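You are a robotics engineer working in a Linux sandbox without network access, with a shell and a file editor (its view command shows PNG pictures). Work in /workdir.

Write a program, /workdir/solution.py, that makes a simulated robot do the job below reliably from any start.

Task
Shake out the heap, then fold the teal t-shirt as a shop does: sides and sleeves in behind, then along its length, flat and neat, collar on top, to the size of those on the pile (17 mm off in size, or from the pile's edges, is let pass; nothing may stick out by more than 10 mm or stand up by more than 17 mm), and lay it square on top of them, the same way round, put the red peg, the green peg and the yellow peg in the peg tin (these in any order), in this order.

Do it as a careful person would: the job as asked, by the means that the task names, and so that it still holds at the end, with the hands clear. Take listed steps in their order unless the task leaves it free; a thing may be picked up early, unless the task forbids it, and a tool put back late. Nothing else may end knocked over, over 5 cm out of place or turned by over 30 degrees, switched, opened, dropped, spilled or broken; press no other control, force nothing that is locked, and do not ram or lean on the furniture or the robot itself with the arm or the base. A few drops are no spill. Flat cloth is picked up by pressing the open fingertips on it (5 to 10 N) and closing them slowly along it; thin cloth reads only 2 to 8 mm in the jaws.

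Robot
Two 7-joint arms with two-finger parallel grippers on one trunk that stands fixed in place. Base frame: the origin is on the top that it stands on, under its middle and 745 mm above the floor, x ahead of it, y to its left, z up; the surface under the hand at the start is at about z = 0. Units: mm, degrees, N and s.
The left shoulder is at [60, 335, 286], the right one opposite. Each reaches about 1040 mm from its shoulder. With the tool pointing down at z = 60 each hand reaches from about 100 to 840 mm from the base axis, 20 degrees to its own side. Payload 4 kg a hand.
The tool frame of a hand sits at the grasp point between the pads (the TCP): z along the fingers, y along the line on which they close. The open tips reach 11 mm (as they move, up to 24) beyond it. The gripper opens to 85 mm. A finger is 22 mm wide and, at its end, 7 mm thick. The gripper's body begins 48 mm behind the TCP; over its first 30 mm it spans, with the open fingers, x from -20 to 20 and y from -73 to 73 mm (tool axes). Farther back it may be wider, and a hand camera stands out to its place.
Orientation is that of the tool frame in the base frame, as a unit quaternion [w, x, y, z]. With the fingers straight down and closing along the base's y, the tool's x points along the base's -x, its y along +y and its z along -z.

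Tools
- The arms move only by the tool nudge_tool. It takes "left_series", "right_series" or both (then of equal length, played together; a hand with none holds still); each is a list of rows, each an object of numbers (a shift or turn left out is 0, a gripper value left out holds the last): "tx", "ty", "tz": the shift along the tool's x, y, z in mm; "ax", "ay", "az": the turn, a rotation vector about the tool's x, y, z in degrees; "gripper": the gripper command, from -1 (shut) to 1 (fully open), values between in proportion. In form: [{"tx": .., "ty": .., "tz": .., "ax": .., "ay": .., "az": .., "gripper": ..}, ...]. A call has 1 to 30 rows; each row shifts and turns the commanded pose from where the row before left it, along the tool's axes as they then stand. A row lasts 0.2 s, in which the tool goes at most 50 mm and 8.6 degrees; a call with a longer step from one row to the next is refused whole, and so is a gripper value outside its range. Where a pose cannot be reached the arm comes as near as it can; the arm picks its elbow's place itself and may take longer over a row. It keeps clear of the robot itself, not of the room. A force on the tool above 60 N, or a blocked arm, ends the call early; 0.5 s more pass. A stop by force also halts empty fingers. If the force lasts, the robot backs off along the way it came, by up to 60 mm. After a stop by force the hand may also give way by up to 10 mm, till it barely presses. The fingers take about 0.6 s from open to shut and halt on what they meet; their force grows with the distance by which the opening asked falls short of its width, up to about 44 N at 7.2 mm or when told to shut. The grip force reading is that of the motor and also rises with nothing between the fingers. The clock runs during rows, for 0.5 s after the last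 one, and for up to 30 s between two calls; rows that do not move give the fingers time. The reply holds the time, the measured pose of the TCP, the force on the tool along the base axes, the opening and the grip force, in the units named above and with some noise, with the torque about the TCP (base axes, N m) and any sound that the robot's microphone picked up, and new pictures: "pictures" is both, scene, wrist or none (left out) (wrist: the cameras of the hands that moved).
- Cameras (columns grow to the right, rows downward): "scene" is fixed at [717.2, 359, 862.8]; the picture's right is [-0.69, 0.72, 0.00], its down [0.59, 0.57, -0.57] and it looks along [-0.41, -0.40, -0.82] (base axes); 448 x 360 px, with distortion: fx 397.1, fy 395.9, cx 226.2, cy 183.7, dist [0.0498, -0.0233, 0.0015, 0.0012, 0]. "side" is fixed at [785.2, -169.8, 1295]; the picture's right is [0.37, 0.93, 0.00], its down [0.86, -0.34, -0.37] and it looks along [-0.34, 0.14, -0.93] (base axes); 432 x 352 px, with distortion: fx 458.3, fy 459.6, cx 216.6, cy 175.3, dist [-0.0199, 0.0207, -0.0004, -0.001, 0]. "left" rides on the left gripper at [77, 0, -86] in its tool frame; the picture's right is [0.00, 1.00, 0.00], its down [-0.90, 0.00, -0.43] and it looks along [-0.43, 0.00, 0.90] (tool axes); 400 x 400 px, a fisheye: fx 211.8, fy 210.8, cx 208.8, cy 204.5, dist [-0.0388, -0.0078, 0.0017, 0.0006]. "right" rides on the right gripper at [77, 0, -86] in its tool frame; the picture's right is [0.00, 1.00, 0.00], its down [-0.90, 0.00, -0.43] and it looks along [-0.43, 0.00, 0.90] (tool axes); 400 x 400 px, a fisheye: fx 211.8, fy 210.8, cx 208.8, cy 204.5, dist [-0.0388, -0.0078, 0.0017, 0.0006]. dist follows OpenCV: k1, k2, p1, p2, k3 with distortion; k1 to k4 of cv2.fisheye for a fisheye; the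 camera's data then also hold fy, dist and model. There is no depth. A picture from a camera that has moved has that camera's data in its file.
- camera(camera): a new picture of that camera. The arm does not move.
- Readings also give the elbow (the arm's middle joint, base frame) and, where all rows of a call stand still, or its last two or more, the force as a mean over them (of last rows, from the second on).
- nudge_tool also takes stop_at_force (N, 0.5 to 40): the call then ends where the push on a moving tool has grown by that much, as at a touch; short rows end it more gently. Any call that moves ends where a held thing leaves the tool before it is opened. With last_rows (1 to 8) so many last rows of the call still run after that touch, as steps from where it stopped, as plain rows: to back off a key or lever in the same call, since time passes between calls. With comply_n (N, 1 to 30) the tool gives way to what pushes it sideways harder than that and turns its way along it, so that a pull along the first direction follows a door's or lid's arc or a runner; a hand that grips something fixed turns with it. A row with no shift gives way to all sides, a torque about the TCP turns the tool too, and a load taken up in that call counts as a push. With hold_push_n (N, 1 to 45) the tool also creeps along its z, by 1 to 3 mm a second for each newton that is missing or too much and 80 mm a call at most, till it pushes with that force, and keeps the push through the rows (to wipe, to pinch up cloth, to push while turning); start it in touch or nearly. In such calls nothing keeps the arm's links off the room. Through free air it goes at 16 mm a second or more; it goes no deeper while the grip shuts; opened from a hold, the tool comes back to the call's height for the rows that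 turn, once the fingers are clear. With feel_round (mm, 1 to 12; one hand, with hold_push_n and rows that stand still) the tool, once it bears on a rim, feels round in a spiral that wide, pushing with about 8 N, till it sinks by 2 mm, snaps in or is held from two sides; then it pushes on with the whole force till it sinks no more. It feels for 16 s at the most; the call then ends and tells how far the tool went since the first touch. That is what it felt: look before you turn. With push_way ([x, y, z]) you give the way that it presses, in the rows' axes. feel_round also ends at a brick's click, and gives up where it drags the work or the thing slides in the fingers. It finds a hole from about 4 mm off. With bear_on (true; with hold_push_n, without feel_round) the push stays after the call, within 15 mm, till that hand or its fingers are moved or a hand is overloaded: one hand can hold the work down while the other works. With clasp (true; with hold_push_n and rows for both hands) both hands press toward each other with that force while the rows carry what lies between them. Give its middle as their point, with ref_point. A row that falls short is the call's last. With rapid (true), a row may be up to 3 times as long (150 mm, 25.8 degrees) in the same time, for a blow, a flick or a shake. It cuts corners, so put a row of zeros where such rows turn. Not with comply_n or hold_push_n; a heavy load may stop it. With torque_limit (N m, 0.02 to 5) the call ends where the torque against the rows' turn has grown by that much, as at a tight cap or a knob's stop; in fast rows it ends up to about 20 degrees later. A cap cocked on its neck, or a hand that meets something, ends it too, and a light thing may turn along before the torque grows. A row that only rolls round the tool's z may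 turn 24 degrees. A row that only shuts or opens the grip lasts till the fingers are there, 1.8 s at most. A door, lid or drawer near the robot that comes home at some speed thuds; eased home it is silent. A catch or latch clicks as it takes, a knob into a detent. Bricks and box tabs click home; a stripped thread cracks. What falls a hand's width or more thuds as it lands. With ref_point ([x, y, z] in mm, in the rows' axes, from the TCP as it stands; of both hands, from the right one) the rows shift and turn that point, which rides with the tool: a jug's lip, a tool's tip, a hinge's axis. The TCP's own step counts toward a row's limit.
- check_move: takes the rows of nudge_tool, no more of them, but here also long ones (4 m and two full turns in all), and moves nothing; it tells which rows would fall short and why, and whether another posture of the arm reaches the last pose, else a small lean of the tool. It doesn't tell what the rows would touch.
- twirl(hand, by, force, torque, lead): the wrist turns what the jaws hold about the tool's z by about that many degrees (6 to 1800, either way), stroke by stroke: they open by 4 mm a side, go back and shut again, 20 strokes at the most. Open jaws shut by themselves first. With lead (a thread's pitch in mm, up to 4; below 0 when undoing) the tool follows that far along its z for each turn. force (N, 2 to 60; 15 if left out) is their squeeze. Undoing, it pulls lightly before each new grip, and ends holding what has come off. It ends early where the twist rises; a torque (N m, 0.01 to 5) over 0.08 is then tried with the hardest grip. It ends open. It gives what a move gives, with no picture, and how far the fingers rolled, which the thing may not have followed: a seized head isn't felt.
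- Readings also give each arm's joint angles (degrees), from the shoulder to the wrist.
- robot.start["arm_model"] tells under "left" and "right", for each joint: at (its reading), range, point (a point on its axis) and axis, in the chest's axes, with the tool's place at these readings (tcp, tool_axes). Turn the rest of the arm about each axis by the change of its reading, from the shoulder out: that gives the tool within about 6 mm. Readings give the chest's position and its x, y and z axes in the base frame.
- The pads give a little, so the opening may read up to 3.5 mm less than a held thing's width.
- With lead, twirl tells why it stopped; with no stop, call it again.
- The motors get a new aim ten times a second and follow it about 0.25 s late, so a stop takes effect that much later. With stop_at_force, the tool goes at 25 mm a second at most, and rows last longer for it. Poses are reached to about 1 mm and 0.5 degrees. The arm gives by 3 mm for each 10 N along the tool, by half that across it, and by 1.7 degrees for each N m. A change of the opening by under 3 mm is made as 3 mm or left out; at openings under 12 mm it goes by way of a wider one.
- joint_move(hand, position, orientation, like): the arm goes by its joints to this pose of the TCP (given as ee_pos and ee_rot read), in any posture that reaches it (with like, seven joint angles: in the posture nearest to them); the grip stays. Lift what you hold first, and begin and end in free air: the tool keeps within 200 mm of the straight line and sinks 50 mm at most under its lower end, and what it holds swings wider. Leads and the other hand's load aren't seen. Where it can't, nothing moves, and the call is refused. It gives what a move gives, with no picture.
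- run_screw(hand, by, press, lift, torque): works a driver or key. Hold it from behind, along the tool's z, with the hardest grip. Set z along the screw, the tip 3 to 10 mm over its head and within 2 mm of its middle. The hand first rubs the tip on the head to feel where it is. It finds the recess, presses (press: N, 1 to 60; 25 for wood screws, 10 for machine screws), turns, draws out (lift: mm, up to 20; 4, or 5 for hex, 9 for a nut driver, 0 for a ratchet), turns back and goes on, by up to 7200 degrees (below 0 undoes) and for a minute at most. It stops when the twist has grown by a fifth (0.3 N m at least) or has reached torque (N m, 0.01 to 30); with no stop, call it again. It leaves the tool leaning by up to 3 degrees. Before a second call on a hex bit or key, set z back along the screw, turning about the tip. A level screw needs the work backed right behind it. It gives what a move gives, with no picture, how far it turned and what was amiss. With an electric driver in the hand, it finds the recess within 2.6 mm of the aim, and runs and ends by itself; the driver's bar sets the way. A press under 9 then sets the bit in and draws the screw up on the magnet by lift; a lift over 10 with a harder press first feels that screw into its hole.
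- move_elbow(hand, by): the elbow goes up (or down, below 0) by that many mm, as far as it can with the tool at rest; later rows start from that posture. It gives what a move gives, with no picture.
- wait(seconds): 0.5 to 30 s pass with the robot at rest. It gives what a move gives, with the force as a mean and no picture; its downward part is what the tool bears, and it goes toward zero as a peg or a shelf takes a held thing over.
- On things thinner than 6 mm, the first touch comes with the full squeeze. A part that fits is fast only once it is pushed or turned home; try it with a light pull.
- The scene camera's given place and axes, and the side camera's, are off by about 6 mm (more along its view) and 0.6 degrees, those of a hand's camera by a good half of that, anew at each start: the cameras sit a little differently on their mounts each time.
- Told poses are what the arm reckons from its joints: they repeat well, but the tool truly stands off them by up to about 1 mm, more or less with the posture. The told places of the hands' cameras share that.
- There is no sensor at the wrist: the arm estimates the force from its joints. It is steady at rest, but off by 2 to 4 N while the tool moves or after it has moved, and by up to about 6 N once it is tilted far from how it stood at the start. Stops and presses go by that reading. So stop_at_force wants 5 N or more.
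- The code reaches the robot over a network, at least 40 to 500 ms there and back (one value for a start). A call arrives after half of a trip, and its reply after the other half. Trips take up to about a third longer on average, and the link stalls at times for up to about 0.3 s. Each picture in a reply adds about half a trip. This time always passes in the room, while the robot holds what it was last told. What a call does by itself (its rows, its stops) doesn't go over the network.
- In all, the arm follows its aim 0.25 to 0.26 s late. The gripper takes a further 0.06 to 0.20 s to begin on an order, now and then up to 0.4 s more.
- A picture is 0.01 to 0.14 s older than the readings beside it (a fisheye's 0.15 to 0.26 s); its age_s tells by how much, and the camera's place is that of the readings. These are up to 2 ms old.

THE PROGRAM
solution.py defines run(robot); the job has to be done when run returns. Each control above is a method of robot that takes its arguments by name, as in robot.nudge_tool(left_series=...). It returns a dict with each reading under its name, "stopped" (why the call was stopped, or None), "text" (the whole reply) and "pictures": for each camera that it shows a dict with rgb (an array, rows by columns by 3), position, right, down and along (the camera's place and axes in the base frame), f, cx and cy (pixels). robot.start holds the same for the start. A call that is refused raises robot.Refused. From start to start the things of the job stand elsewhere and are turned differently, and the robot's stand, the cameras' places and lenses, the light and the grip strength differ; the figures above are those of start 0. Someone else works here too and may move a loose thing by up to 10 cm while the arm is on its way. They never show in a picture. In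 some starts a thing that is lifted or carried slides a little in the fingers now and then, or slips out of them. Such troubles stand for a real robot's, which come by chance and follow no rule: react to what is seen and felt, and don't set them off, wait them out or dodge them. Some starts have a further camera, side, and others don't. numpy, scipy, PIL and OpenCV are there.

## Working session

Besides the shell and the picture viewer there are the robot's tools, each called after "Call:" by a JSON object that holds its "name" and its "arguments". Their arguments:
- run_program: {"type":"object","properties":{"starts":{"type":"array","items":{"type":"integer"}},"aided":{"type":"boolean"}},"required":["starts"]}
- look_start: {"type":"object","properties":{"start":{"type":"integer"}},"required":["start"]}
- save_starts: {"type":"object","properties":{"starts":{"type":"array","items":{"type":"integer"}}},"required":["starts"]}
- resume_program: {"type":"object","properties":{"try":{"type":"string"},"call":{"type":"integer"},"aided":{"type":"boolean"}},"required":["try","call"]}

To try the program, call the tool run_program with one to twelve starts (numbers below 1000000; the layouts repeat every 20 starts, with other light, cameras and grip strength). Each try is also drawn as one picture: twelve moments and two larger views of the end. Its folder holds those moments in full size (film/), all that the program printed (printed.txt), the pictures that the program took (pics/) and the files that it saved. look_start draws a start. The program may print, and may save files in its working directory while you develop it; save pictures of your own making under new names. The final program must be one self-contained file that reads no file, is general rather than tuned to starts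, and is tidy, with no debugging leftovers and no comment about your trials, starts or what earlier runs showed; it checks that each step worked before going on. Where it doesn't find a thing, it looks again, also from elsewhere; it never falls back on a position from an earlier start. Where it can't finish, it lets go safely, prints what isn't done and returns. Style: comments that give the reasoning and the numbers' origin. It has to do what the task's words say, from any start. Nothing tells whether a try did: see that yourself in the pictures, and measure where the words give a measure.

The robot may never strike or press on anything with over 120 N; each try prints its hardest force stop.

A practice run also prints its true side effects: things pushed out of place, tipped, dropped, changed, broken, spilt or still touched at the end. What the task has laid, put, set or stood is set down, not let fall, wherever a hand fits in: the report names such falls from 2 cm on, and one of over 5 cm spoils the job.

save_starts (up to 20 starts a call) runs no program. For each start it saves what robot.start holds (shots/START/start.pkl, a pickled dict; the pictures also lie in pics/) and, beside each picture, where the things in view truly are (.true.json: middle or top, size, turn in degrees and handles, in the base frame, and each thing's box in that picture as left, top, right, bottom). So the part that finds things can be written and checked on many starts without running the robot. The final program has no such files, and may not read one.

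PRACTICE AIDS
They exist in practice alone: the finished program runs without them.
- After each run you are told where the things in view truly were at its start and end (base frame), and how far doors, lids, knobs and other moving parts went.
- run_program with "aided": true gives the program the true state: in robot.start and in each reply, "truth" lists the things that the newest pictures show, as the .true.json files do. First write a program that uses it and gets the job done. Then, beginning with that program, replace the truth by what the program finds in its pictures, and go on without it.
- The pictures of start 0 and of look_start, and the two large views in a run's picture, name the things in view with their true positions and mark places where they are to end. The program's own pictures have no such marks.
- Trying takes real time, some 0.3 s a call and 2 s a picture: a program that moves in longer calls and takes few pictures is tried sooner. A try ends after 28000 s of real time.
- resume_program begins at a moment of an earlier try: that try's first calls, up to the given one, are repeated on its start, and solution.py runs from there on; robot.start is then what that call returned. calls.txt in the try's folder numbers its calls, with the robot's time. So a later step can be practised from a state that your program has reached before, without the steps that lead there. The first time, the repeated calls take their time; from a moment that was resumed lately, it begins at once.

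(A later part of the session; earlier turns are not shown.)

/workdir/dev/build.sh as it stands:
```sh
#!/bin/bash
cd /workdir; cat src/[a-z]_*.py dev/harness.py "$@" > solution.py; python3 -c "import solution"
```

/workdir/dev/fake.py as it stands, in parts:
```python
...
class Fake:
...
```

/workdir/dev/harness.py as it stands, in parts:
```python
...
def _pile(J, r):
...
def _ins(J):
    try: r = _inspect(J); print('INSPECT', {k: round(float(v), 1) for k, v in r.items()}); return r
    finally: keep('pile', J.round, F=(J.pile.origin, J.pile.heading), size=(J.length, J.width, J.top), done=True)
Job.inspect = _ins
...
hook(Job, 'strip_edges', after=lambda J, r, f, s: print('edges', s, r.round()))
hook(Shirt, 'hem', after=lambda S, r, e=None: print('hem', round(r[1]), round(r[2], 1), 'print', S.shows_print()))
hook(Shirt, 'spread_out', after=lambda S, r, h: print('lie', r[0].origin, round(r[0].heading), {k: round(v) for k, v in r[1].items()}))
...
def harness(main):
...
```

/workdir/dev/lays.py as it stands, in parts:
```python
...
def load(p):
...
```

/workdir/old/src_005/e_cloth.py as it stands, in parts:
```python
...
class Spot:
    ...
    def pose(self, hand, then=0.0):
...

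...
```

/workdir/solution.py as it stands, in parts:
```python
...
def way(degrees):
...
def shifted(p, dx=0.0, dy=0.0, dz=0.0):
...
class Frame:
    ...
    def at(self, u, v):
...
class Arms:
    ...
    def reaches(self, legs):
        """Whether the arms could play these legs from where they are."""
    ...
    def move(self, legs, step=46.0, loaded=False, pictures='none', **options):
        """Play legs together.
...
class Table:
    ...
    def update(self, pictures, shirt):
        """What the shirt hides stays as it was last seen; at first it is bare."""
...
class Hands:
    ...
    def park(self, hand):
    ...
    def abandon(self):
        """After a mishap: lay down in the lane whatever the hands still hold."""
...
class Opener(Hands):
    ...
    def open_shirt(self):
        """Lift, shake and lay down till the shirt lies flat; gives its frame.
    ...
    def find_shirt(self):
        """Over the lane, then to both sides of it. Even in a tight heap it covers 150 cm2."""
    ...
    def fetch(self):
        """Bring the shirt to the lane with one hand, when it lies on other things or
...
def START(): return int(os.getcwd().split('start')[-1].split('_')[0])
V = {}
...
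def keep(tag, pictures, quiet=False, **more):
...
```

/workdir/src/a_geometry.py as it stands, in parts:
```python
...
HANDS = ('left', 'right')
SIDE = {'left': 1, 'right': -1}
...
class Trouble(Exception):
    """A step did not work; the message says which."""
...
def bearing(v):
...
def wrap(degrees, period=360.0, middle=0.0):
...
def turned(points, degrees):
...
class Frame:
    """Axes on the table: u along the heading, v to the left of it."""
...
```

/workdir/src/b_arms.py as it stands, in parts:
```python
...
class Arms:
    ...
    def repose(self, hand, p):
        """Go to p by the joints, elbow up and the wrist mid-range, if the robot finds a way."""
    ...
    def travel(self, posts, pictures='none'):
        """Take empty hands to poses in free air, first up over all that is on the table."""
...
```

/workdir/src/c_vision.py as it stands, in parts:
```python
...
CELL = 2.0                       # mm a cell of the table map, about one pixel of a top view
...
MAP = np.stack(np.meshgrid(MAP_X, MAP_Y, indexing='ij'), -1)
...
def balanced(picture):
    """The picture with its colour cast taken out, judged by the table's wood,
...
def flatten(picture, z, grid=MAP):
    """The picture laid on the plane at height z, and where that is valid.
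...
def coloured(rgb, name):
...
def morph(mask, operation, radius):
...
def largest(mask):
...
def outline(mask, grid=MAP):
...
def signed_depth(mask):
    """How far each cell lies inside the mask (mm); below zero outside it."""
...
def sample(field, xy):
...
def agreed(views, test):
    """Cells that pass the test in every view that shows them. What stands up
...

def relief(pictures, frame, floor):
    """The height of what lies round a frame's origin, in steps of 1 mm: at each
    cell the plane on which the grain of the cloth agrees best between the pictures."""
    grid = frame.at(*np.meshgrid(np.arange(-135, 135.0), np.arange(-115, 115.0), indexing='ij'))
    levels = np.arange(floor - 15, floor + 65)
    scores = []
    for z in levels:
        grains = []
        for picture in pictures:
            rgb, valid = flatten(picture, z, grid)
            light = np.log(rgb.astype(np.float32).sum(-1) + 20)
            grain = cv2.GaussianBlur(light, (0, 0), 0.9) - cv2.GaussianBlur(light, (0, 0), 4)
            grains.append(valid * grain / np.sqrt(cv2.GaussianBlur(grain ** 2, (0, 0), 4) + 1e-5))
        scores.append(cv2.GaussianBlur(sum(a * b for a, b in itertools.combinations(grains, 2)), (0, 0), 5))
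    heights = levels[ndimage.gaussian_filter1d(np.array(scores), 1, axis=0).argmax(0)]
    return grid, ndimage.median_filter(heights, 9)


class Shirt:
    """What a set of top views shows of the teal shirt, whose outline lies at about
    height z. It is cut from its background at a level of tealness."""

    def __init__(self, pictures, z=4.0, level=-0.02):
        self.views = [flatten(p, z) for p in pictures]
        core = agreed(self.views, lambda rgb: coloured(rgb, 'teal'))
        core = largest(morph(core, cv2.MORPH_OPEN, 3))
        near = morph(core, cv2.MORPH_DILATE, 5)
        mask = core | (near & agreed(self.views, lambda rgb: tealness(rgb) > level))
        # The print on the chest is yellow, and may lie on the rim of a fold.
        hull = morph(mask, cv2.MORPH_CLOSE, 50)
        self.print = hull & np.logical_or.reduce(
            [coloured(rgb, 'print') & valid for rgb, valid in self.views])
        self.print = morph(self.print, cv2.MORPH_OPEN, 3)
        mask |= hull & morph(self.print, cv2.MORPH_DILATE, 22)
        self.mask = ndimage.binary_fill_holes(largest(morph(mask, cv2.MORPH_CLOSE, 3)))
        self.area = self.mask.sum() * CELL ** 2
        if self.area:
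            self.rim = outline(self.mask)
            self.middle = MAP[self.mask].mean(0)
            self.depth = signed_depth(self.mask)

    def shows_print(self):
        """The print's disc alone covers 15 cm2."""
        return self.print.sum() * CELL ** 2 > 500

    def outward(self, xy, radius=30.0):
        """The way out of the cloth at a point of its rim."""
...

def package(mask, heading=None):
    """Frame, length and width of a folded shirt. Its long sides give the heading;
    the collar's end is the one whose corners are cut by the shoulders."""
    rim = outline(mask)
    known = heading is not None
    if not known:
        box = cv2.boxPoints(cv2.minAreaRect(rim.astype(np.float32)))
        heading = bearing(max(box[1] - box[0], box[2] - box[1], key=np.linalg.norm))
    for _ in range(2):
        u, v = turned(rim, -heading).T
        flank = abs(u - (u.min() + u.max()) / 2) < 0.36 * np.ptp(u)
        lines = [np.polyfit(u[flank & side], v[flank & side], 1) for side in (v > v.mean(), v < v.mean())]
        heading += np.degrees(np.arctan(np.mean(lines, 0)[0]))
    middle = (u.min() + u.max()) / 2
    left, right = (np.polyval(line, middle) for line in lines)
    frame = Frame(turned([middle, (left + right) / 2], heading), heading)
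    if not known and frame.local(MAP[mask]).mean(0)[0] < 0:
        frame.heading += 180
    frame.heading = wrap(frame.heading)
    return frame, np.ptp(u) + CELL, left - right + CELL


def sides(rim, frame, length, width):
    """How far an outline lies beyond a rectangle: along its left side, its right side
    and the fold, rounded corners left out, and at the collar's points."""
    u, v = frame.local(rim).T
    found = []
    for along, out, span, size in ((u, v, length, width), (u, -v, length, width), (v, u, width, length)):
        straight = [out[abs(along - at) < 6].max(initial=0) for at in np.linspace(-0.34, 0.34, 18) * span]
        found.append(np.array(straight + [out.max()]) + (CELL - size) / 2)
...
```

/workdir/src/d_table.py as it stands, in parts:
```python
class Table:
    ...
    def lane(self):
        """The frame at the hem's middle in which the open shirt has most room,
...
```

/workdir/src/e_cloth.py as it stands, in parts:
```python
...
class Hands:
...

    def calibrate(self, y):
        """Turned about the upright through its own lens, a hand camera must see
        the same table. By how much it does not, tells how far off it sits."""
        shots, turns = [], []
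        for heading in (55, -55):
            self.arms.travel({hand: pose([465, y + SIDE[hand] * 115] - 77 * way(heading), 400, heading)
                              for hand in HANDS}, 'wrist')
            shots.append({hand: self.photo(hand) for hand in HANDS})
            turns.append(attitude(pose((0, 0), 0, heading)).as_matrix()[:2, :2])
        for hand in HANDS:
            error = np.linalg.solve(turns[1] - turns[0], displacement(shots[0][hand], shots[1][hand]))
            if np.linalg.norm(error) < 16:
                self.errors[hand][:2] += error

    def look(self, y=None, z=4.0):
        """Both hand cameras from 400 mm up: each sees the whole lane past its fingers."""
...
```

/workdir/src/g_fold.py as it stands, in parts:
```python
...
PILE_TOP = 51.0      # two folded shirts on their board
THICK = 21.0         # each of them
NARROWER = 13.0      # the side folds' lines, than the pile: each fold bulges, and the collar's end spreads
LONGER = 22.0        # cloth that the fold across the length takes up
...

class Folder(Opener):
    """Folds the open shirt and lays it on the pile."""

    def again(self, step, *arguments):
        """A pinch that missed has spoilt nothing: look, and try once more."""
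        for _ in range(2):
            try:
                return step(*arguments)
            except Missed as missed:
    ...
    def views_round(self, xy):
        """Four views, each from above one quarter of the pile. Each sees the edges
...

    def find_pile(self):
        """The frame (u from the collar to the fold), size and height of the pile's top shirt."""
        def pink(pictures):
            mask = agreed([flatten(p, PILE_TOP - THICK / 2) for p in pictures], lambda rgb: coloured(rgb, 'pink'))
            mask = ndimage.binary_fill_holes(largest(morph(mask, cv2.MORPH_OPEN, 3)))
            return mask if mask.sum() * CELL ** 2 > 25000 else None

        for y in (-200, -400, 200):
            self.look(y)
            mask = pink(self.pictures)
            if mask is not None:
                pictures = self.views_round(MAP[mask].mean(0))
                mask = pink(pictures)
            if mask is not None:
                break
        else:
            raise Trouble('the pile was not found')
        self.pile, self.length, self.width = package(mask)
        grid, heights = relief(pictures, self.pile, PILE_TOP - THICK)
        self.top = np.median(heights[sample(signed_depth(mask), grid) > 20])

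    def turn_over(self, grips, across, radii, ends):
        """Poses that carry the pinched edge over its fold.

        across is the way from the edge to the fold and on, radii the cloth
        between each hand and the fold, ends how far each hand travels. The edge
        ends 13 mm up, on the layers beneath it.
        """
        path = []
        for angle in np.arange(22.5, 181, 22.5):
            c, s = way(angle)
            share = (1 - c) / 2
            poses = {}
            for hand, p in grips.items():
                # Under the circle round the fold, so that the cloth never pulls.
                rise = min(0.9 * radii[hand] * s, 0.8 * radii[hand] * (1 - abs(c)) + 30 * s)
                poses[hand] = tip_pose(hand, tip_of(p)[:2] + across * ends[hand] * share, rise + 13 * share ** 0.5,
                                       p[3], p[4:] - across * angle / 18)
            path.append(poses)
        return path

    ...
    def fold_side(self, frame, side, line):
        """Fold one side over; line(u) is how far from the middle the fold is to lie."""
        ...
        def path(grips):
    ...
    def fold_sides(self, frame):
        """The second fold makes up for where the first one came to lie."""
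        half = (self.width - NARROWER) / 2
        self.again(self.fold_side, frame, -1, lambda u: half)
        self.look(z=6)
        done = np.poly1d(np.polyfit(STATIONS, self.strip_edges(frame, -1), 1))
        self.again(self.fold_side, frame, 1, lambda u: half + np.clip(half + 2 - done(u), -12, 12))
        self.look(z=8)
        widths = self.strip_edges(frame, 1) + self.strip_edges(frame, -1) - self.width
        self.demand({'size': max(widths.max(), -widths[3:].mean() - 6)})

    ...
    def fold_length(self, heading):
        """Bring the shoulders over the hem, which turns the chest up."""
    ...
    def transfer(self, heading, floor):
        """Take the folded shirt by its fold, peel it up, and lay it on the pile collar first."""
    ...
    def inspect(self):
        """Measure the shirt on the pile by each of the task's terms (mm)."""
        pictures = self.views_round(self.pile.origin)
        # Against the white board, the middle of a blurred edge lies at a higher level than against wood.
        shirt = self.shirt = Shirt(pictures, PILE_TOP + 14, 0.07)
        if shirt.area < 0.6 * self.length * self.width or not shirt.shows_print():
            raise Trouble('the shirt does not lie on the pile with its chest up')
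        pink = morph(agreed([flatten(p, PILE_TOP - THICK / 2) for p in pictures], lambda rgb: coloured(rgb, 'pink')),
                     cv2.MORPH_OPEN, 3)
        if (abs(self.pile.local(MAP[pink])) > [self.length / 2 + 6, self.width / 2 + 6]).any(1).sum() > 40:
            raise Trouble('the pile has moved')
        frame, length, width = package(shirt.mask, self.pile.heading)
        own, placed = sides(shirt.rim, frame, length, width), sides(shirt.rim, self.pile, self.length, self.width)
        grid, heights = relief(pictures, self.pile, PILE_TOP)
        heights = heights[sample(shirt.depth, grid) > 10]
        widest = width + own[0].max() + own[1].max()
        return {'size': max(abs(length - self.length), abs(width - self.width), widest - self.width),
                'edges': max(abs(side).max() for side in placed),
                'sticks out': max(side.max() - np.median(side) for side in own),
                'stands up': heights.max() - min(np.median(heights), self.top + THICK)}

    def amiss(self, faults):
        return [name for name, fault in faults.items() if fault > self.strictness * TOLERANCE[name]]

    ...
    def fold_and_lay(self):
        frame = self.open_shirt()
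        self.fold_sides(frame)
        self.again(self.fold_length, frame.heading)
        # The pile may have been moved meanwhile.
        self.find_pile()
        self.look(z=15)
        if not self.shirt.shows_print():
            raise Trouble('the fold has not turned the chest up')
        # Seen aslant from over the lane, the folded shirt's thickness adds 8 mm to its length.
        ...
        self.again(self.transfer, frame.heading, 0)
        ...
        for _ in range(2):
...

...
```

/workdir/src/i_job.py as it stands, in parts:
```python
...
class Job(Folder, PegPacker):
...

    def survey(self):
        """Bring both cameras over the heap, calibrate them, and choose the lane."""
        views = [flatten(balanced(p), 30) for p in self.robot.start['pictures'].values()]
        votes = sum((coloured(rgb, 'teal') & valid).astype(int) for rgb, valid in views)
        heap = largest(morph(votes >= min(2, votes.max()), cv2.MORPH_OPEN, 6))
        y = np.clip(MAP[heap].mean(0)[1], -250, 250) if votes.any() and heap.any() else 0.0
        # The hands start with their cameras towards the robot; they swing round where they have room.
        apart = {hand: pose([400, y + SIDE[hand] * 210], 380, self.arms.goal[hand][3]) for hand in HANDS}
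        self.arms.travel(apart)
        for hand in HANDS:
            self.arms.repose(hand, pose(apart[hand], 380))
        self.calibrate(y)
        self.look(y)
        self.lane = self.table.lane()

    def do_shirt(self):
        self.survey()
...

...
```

View /workdir/view/a.png

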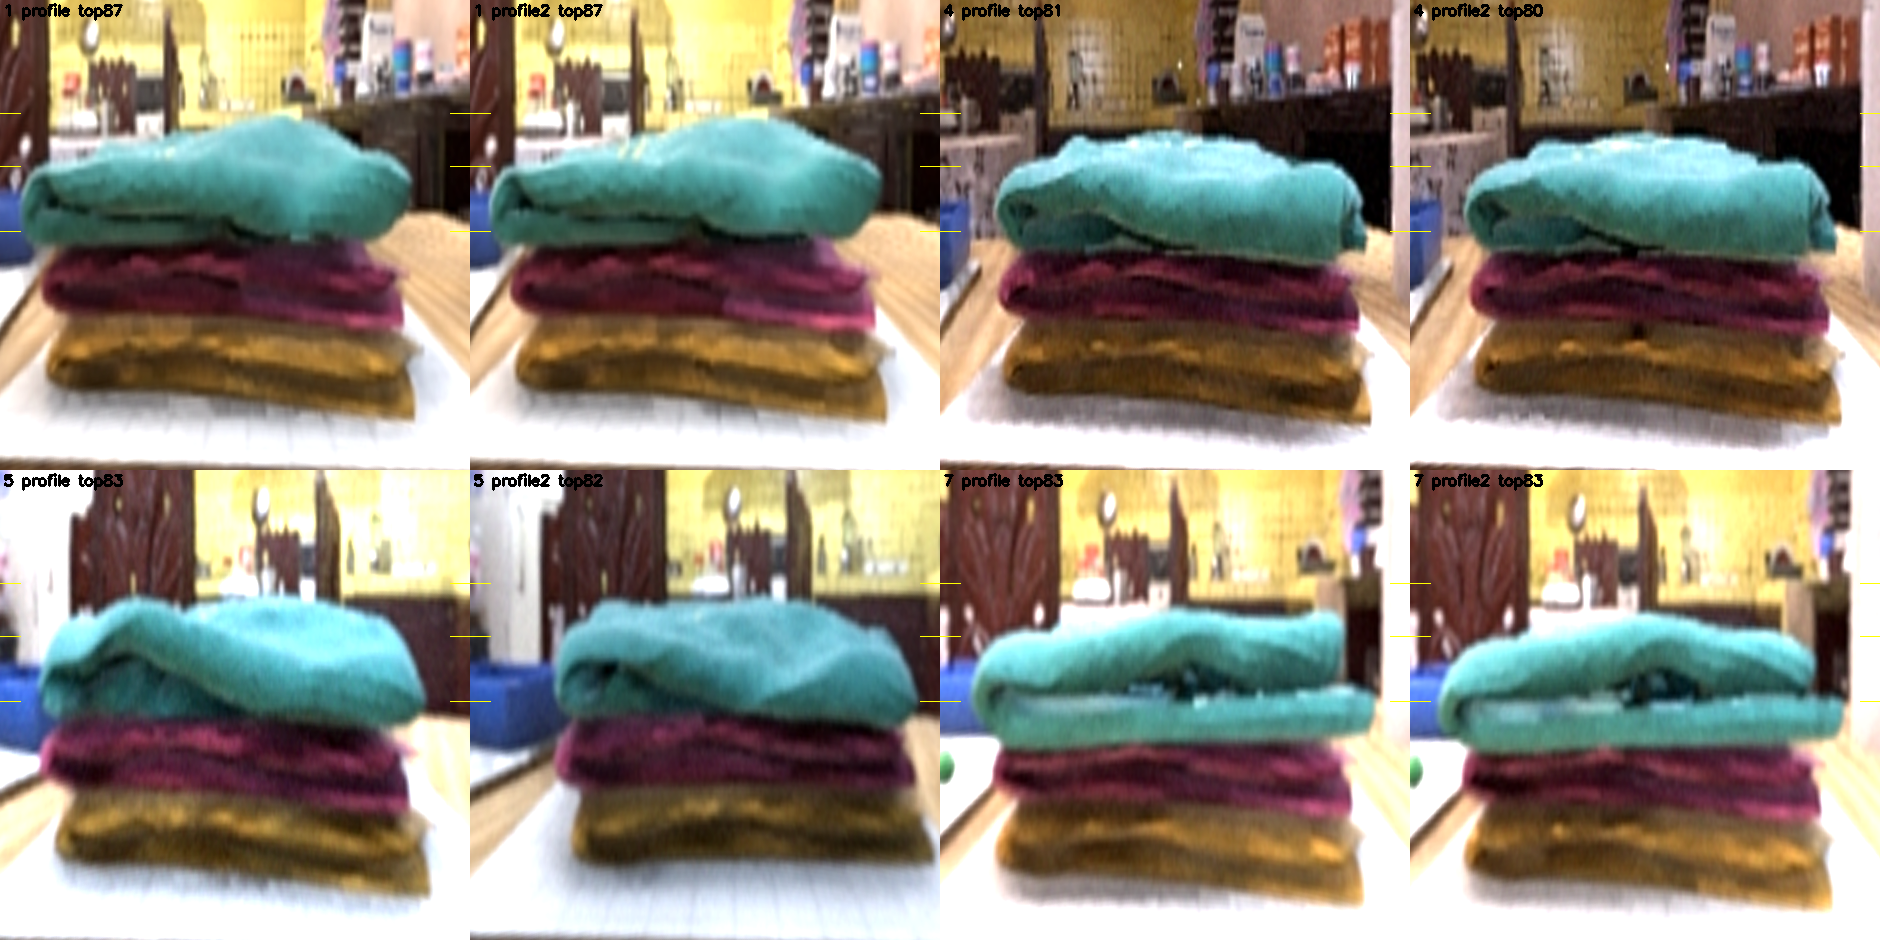

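```bash
cd /workdir && python3 - <<'EOF'
p='src/c_vision.py'; s=open(p).read()
a=s.index("def relief("); b=s.index("class Shirt:")
s=s[:a]+'''def relief(pictures, mask, floor):
    """The heights of a folded shirt's top, 10 mm in from its rim: at each place the
    plane, in steps of 1 mm, on which the grain of the cloth agrees best between the
    pictures. A broad patch finds the plane roughly, which rules out chance matches."""
    steps = np.arange(-150, 150.0)
    grid = MAP[mask].mean(0) + np.stack(np.meshgrid(steps, steps, indexing='ij'), -1)
    depth = sample(signed_depth(mask), grid)
    levels = np.arange(floor - 10, floor + 65)
    broad, fine = [], []
    for z in levels:
        grains = []
        for picture in pictures:
            rgb, valid = flatten(picture, z, grid)
            light = np.log(rgb.astype(np.float32).sum(-1) + 20)
            grain = cv2.GaussianBlur(light, (0, 0), 0.9) - cv2.GaussianBlur(light, (0, 0), 4)
            grains.append((valid & (depth > 6)) * grain / np.sqrt(cv2.GaussianBlur(grain ** 2, (0, 0), 4) + 1e-5))
        score = sum(a * b for a, b in itertools.combinations(grains, 2))
        broad.append(cv2.GaussianBlur(score, (0, 0), 13))
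        fine.append(cv2.GaussianBlur(score, (0, 0), 5))
    rough = ndimage.median_filter(levels[ndimage.gaussian_filter1d(broad, 2, axis=0).argmax(0)], 15)
    fine = np.where(abs(levels[:, None, None] - rough) < 9, ndimage.gaussian_filter1d(fine, 1, axis=0), -np.inf)
    return ndimage.median_filter(levels[fine.argmax(0)], 11)[depth > 10]


'''+s[b:]
s=s.replace('''        self.print = hull & np.logical_or.reduce(
            [coloured(rgb, 'print') & valid for rgb, valid in self.views])
        self.print = morph(self.print, cv2.MORPH_OPEN, 3)
''','''        yellow = [(coloured(rgb, 'print') | coloured(rgb, 'yellow')) & valid & hull for rgb, valid in self.views]
        self.print = morph(np.logical_or.reduce(yellow), cv2.MORPH_OPEN, 3)
        # Its disc is 44 mm across, and so not to be mistaken for a peg.
        self.chest_up = any(morph(cells, cv2.MORPH_OPEN, 10).any() for cells in yellow)
''')
s=s.replace('''    def shows_print(self):
        """The print's disc alone covers 15 cm2."""
        return self.print.sum() * CELL ** 2 > 500

''','')
a=s.index("def package("); 
s=s[:a]+'''def package(mask, heading=None):
    """Frame, greatest length and greatest width of a folded shirt. Its long sides give
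    the heading; the collar's end is the one whose corners are cut by the shoulders."""
    rim = outline(mask)
    known = heading is not None
    if not known:
        box = cv2.boxPoints(cv2.minAreaRect(rim.astype(np.float32)))
        heading = bearing(max(box[1] - box[0], box[2] - box[1], key=np.linalg.norm))
    for _ in range(2):
        u, v = turned(rim, -heading).T
        flank = abs(u - (u.min() + u.max()) / 2) < 0.36 * np.ptp(u)
        lines = [np.polyfit(u[flank & side], v[flank & side], 1) for side in (v > v.mean(), v < v.mean())]
        heading += np.degrees(np.arctan(np.mean(lines, 0)[0]))
    local = turned(rim, -heading)
    frame = Frame(turned((local.min(0) + local.max(0)) / 2, heading), heading)
    if not known and frame.local(MAP[mask]).mean(0)[0] < 0:
        frame.heading += 180
    frame.heading = wrap(frame.heading)
    return (frame, *(np.ptp(local, axis=0) + CELL / 2))


def sides(mask, frame, length, width):
    """How far out from a frame's origin a folded shirt reaches: all along its left side,
    its right side and its fold, rounded corners left out, and at the collar's points."""
    u, v = frame.local(outline(mask)).T
    found = [np.array([out[abs(along - at) < 6].max(initial=0) for at in np.linspace(-0.34, 0.34, 18) * span]
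                      + [out.max()]) for along, out, span in ((u, v, length), (u, -v, length), (v, u, width))]
    return found + [np.array([-u.min()])]
'''
open(p,'w').write(s)

p='src/f_open.py'; s=open(p).read()
s=s.replace("shirt.shows_print()","shirt.chest_up"); open(p,'w').write(s)

p='src/e_cloth.py'; s=open(p).read()
s=s.replace("def calibrate(self, y):","def calibrate(self):").replace("pose([465, y + SIDE[hand] * 115] - 77","pose([465, SIDE[hand] * 130] - 77")
open(p,'w').write(s)

p='src/g_fold.py'; s=open(p).read()
a=s.index("    def find_pile"); b=s.index("    def turn_over")
s=s[:a]+'''    def find_pile(self):
        """Measure the pile's top shirt: its frame (u from the collar to the fold), size and height."""
        for y in (-200, -400, 200):
            self.look(y)
            mask = pink(self.pictures, PILE_TOP)
            if mask.sum() * CELL ** 2 > 20000:
                pictures = self.views_round(MAP[mask].mean(0))
                mask = pink(pictures, PILE_TOP)
            if mask.sum() * CELL ** 2 > 25000:
                break
        else:
            raise Trouble('the pile was not found')
        # This height carries the camera's own error, which then drops out of the sizes.
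        self.top = np.percentile(relief(pictures, mask, PILE_TOP - THICK), 96)
        mask = pink(pictures, self.top)
        self.pile, length, width = package(mask)
        self.length, self.width = length + 2 * RIM, width + 2 * RIM
        self.edges = [side + RIM for side in sides(mask, self.pile, self.length, self.width)]

'''+s[b:]
s=s.replace('''class Folder(Opener):''','''def pink(pictures, top):
    """The pile's top shirt, at the height where it is widest."""
    mask = agreed([flatten(p, top - 16) for p in pictures], lambda rgb: coloured(rgb, 'pink'))
    return ndimage.binary_fill_holes(largest(morph(mask, cv2.MORPH_OPEN, 3)))


class Folder(Opener):''')
s=s.replace("NARROWER = 13.0 ","RIM = 2.0            # of their outline lies in shade and is not seen as pink\nNARROWER = 14.0 ")
a=s.index("        # Against the white board"); b=s.index("    def amiss")
s=s[:a]+'''        # Against the white board, the middle of a blurred edge lies at a higher level than against wood.
        shirt = self.shirt = Shirt(pictures, self.top + 12, 0.07)
        if shirt.area < 0.6 * self.length * self.width or not shirt.chest_up:
            raise Trouble('the shirt does not lie on the pile with its chest up')
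        beyond = abs(self.pile.local(MAP[pink(pictures, self.top)])) - [self.length / 2, self.width / 2]
        if (beyond > 5).any(1).sum() > 40:
            raise Trouble('the pile has moved')
        frame, length, width = package(shirt.mask, self.pile.heading)
        edges = sides(shirt.mask, self.pile, self.length, self.width)
        heights = relief(pictures, shirt.mask, self.top)
        return {'size': max(abs(length - self.length), abs(width - self.width)),
                'edges': max(abs(own - below).max() for own, below in zip(edges, self.edges)),
                'sticks out': max(side.max() - np.median(side) for side in sides(shirt.mask, frame, length, width)),
                'stands up': heights.max() - min(np.median(heights), self.top + THICK)}

'''+s[b:]
s=s.replace("self.shirt.shows_print()","self.shirt.chest_up")
s=s.replace("max(widths.max(), -widths[3:].mean() - 6)","max(widths.max(), -widths[3:].mean() - 10)")
open(p,'w').write(s)

p='src/i_job.py'; s=open(p).read()
a=s.index("    def survey"); b=s.index("    def do_shirt")
s=s[:a]+'''    def survey(self):
        """Calibrate the hand cameras, map the table and choose the lane."""
        # The hands start with their cameras towards the robot; they swing round where they have room.
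        apart = {hand: pose([400, SIDE[hand] * 210], 380, self.arms.goal[hand][3]) for hand in HANDS}
        self.arms.travel(apart)
        for hand in HANDS:
            self.arms.repose(hand, pose(apart[hand], 380))
        self.calibrate()
        for y in (-150, 150):
            self.look(y)
        self.lane = self.table.lane()

'''+s[b:]
open(p,'w').write(s)
p='dev/harness.py'; s=open(p).read()
s=s.replace("S.shows_print()","S.chest_up").replace("size=(J.length, J.width, J.top)","size=(J.length, J.width, J.top), edges=J.edges")
open(p,'w').write(s)
EOF
cat > /tmp/st3.py <<'EOF'
import sys
sys.path[:0]=['/workdir/dev']
from lays import *
import time
np.set_printoptions(legacy='1.25',precision=1,suppress=True)
for s in (1,2,3,4,5,6,7,9,12):
    d=pickle.load(open(load(f'runs/008_start{s}/snap*_pile.pkl')[0],'rb')); F=Frame(*d['F']); t=d['truth']['teal t-shirt']
    ps=[balanced(p) for p in d['pictures']]; sh=Shirt(ps,63,0.07); t0=time.time(); H=relief(ps,sh.mask,51)
    print(s,t['top_z'],np.percentile(H,[50,97,99,100]),sh.chest_up,np.array(package(sh.mask,F.heading)[1:]),round(time.time()-t0,1))
for s in (7,10,12,5,11,9,18):
    d=pickle.load(open(load(f'runs/009_start{s}/snap*_pink.pkl')[0],'rb')); k=d['truth']['folded pink t-shirt']; F=Frame(k['centre'][:2],k['yaw']-90)
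    J=Job.__new__(Job); J.look=lambda y:None; J.pictures=d['pictures']; J.views_round=lambda xy:d['pictures']; J.find_pile()
    print(s,J.top,F.local(J.pile.origin),round(J.pile.heading-F.heading,1),round(J.length,1),round(J.width,1),[e[[0,len(e)//2,-2 if len(e)>1 else 0,-1]] for e in J.edges])
n=0
for f in load('runs/008_start*/snap*_hempass.pkl,runs/008_start*/snap*_foldlength.pkl,runs/008_start*/snap*_shoulderpass.pkl'):
    d=pickle.load(open(f,'rb')); sh=Shirt([balanced(p) for p in d['pictures']]); a=sh.print.sum()*4
    if (a>500)!=sh.chest_up: print(f,a,sh.chest_up)
    n+=1
print(n)
EOF
python3 /tmp/st3.py
```

```text
1 87.0 [68. 80. 81. 98.] True [226.2 206.6] 1.6
2 89.0 [ 70.  79.  80. 115.] True [212.4 191.7] 1.6
3 91.0 [ 67.  93. 115. 115.] True [234.6 197. ] 1.6
4 81.0 [ 65.  71.  73. 112.] True [214.5 205.4] 1.7
5 83.0 [72. 78. 79. 81.] True [220.1 201.7] 1.6
6 86.0 [ 71.  80.  82. 115.] True [223.2 217.9] 1.6
7 83.0 [ 71.  79.  81. 114.] True [220.9 210.7] 1.6
9 90.0 [ 79.  88. 104. 115.] True [214.7 186.4] 1.6
12 96.0 [ 81.  95.  99. 115.] True [229.9 222.8] 1.6
7 52.0 [2.4 1. ] 0.9 227.1 186.6 [array([92.3, 89.2, 87. , 92.8]), array([92.8, 90.4, 88.1, 92.8]), array([109. , 112.9, 111. , 113. ]), array([113., 113., 113., 113.])]
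10 50.0 [0.7 0.9] 0.4 225.5 185.6 [array([91.9, 88.3, 86.8, 92.3]), array([92.3, 90.2, 87. , 92.3]), array([108.6, 112.2, 109.9, 112.2]), array([112.2, 112.2, 112.2, 112.2])]
12 51.0 [3.1 0.4] 1.4 227.0 186.4 [array([92.4, 88.8, 87.5, 92.7]), array([92.7, 90.8, 87.2, 92.7]), array([109.3, 112.7, 110.8, 113. ]), array([113., 113., 113., 113.])]
5 51.0 [2.3 0.5] 1.3 226.3 185.3 [array([92.1, 88.5, 86.1, 92.1]), array([92.1, 91.3, 87.4, 92.1]), array([108.3, 112.6, 110.6, 112.6]), array([112.6, 112.6, 112.6, 112.6])]
11 46.0 [2.  1.5] 0.3 227.1 185.3 [array([91.9, 88.1, 86.5, 92.1]), array([92.1, 90.7, 87.2, 92.1]), array([109.1, 113. , 110.4, 113. ]), array([113., 113., 113., 113.])]
9 49.0 [ 2.9 -2.7] 0.7 226.4 185.3 [array([92.2, 88.1, 87.6, 92.2]), array([92.1, 90.2, 88.6, 92.2]), array([107.7, 112.3, 110.9, 112.7]), array([112.7, 112.7, 112.7, 112.7])]
18 46.0 [ 0.6 -0.7] 1.3 226.1 185.5 [array([91.9, 89.8, 87.7, 92.2]), array([92.2, 90.4, 87.6, 92.2]), array([109.3, 110.9, 110.1, 112.5]), array([112.5, 112.5, 112.5, 112.5])]
48
```

```bash
cd /workdir && sed -i "s/'stands up': heights.max() - min/'stands up': np.percentile(heights, 99.5) - min/" src/g_fold.py && cat > dev/e8.py <<'EOF'

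def profile(J, F, z, tag, far=200):
    A = J.arms
    h = F.heading + 90
    p = pose(F.at(0, far), z + 43, h, -70 * way(h))
    up = pose(F.at(0, far + 60), 260, h, -25 * way(h))
    try:
        J.park('right')
        A.move({'left': [shifted(A.goal['left'], dz=max(0, 200 - A.goal['left'][2])), (up, 85)]})
        if A.reaches({'left': [p]}):
            A.move({'left': [p, (p, 85, 2)]}, pictures='wrist')
            keep(tag, [A.read['pictures']['left']], F=(F.origin, F.heading))
            A.move({'left': [up]})
    except Trouble as t: print(t)
def main(robot):
    S = START(); V.update(dict(limit=620), **VARIANTS.get(S, {})); print(V)
    globals().update({k: v for k, v in V.items() if k.isupper()})
    J = Job(robot); J.survey(); J.find_pile(); J.strictness = 9
    for _ in range(2):
        try: J.fold_and_lay(); break
        except Trouble as t: print('FAILED', t); J.abandon()
    profile(J, J.pile, 85, 'profile')
    if V.get('then') == 'relay':
        J.inspect(); J.transfer(J.pile.heading, PILE_TOP); J.inspect()
    if V.get('then') == 'fetch':
        J.find_shirt(); print('tall', J.table.tall[J.shirt.mask].mean()); J.fetch(); J.look(); J.find_pile()
VARIANTS = {
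 20: dict(NARROWER=14, then='relay'), 27: dict(NARROWER=20, then='fetch'), 28: dict(NARROWER=14), 32: dict(NARROWER=20, then='fetch'),
 30: dict(NARROWER=14, then='relay'), 31: dict(NARROWER=20), 33: dict(NARROWER=14, then='fetch'), 35: dict(NARROWER=20, then='relay'),
 36: dict(NARROWER=14), 37: dict(NARROWER=20), 38: dict(NARROWER=14, then='fetch'), 39: dict(NARROWER=20, then='relay')}
run = harness(main)
EOF
dev/build.sh dev/e8.py && cat > /tmp/fk2.py <<'EOF'
# crash check of the folding steps on replayed pictures
import sys,os,pickle,glob
sys.path[:0]=['/workdir','/workdir/dev']
from fake import Fake
import solution as S, numpy as np
os.makedirs('/tmp/fk/x_start7',exist_ok=True); os.chdir('/tmp/fk/x_start7')
L=lambda f: pickle.load(open(sorted(glob.glob('/workdir/runs/'+f))[-1],'rb'))['pictures']
def main(robot):
    J=S.Job(robot); cur=[L('009_start7/snap_001*')]
    def look(y=None,z=4.0):
        J.pictures=[S.balanced(p) for p in cur[0]]; J.shirt=S.Shirt(J.pictures,z); J.table.update(J.pictures,J.shirt)
    J.look=look; J.calibrate=lambda:None; J.survey()
    J.views_round=lambda xy:L('009_start7/snap*pink.pkl'); J.round=[]; J.find_pile()
    cur[0]=L('008_start7/snap*hempass.pkl'); J.strictness=9; fr=J.open_shirt()
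    J.fold_side(fr,-1,lambda u:85); cur[0]=L('008_start7/snap*foldside.pkl'); J.fold_sides(fr); J.fold_length(fr.heading)
    cur[0]=L('008_start7/snap*foldlength.pkl'); J.look(z=15); J.transfer(fr.heading,0)
    J.views_round=lambda xy:[S.balanced(p) for p in L('008_start7/snap*pile.pkl')]; J.inspect(); J.transfer(J.pile.heading,51); J.inspect(); J.fetch()
S.harness(main)(Fake(7))
EOF
python3 /tmp/fk2.py; grep -v "^   #" /tmp/fk/x_start7/log.txt | cut -c1-160 | tail -32; tail -9 /tmp/fk/x_start7/log.txt | cut -c1-200
```

```text
real 11                                  ~~~~~~~~~~~~^^
  File "/workdir/solution.py", line 974, in open_shirt
    raise Trouble('the shirt would not lie open')
solution.Trouble: the shirt would not lie open

== hem_pass
hem 308 1.3 print False
lie [255.9 209.3] 13 {'narrow': 6, 'short': -8, 'skew': 7, 'ragged': 7, 'creased': 4}
== hem_pass
hem 308 1.3 print False
lie [255.9 209.3] 13 {'narrow': 6, 'short': -8, 'skew': 7, 'ragged': 7, 'creased': 4}
== tip_pass
hem 308 1.3 print False
lie [255.9 209.3] 13 {'narrow': 6, 'short': -8, 'skew': 7, 'ragged': 7, 'creased': 4}
== hem_pass
hem 308 1.3 print False
lie [255.9 209.3] 13 {'narrow': 6, 'short': -8, 'skew': 7, 'ragged': 7, 'creased': 4}
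== hem_pass
hem 308 1.3 print False
lie [255.9 209.3] 13 {'narrow': 6, 'short': -8, 'skew': 7, 'ragged': 7, 'creased': 4}
== hem_pass
hem 308 1.3 print False
lie [255.9 209.3] 13 {'narrow': 6, 'short': -8, 'skew': 7, 'ragged': 7, 'creased': 4}
== hem_pass
hem 308 1.3 print False
lie [255.9 209.3] 13 {'narrow': 6, 'short': -8, 'skew': 7, 'ragged': 7, 'creased': 4}
== tip_pass
Traceback (most recent call last):
  File "/workdir/solution.py", line 1727, in run
    try: main(SPY)
         ~~~~^^^^^
  File "/tmp/fk2.py", line 14, in main
    cur[0]=L('008_start7/snap*hempass.pkl'); J.strictness=9; fr=J.open_shirt()
                                                                ~~~~~~~~~~~~^^
  File "/workdir/solution.py", line 974, in open_shirt
    raise Trouble('the shirt would not lie open')
solution.Trouble: the shirt would not lie open
  File "/workdir/solution.py", line 1727, in run
    try: main(SPY)
         ~~~~^^^^^
  File "/tmp/fk2.py", line 14, in main
    cur[0]=L('008_start7/snap*hempass.pkl'); J.strictness=9; fr=J.open_shirt()
                                                                ~~~~~~~~~~~~^^
  File "/workdir/solution.py", line 974, in open_shirt
    raise Trouble('the shirt would not lie open')
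solution.Trouble: the shirt would not lie open
```

```bash
cd /workdir && sed -i "s/J.strictness=9; fr=/J.strictness=9; J.lane.heading=12; fr=/" /tmp/fk2.py && python3 /tmp/fk2.py; grep -v "^   #" /tmp/fk/x_start7/log.txt | cut -c1-160 | tail -28; tail -9 /tmp/fk/x_start7/log.txt | cut -c1-200; grep LANE /tmp/fk/x_start7/log.txt; grep "^lane" runs/008_start7/log.txt
```

```text
real 7 
LANE [270. 210.] 6.0 errors {'left': array([0., 0., 0.]), 'right': array([0., 0., 0.])}
package [ 344.3 -102.8] 4.9 223.1 182.6
PILE [ 344.3 -102.8] 4.9 227.1 186.6 52.0 ('err', array([2.4, 1. ]), 0.9)
SNAP 1 pink False
hem 308 1.3 print False
lie [255.9 209.3] 13 {'narrow': 6, 'short': -8, 'skew': 7, 'ragged': 7, 'creased': 4}
== fold_side
== fold_side
edges -1 [86. 90. 94. 94. 94. 96. 94.]
== fold_side
edges 1 [94. 97. 97. 97. 95. 93. 91.]
edges -1 [86. 91. 94. 96. 94. 96. 94.]
DEMAND {'size': 6.0}
== fold_length
package [456.  257.9] 12.4 442.0 193.2
== transfer
package [332.8 229.2] 15.4 218.5 199.6
package [ 347.8 -101.6] 5.9 220.3 209.4
INSPECT {'size': 22.9, 'edges': 16.1, 'sticks out': 2.5, 'stands up': 24.0}
SNAP 2 pile {'corners': [[466,73,11],[566,164,2],[461,286,7],[356,202,7]],'top_z': 117,'own_corners': [[467,237,1],[487,187,2],[469,77,1],[402,233,1]],'lies_ope
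== transfer
package [ 347.8 -101.6] 5.9 220.3 209.4
package [ 347.8 -101.6] 5.9 220.3 209.4
INSPECT {'size': 22.9, 'edges': 16.1, 'sticks out': 2.5, 'stands up': 24.0}
SNAP 3 pile {'corners': [[466,73,11],[566,164,2],[461,286,7],[356,202,7]],'top_z': 117,'own_corners': [[467,237,1],[487,187,2],[469,77,1],[402,233,1]],'lies_ope
== fetch
== abandon
   #42 7/97.9 touch_down n14 L[400,440,320] w85.0 f[0,0,0] j[-70,92,148] e662 R[282,-36,23] w40.0 f[0,0,0] j[-12,84,136] e693 |
   #43 7/99.6 pinch n6 L[400,440,320] w85.0 f[0,0,0] j[-70,92,148] e662 R[282,-36,37] w40.0 f[0,0,0] j[-12,84,136] e693 |
   #44 7/100.5 pinch n2 L[400,440,320] w85.0 f[0,0,0] j[-70,92,148] e662 R[282,-36,23] w40.0 f[0,0,0] j[-12,84,136] e693 |
   #45 7/102.6 pinch n8 L[400,440,320] w85.0 f[0,0,0] j[-70,92,148] e662 R[282,-36,24] w3.5 f[0,0,0] j[-12,84,136] e693 |
   #46 7/106.5 fetch n17 L[400,440,320] w85.0 f[0,0,0] j[-70,92,148] e662 R[282,-39,504] w3.5 f[0,0,0] j[-12,84,136] e693 |
== abandon
   #47 7/107.2 abandon n1 L[400,440,320] w85.0 f[0,0,0] j[-70,92,148] e662 R[282,-39,504] w3.5 f[0,0,0] j[-12,84,136] e693 |
   #48 7/112.7 abandon n25 L[400,440,420] w85.0 f[0,0,0] j[-70,92,148] e662 R[290,214,37] w3.5 f[0,0,0] j[-12,84,136] e693 |
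   #49 7/114.2 release n5 L[400,440,420] w85.0 f[0,0,0] j[-70,92,148] e662 R[290,214,127] w34.0 f[0,0,0] j[-12,84,136] e693 |
LANE [270. 210.] 6.0 errors {'left': array([0., 0., 0.]), 'right': array([0., 0., 0.])}
lane [275. 207.] 9.0
```

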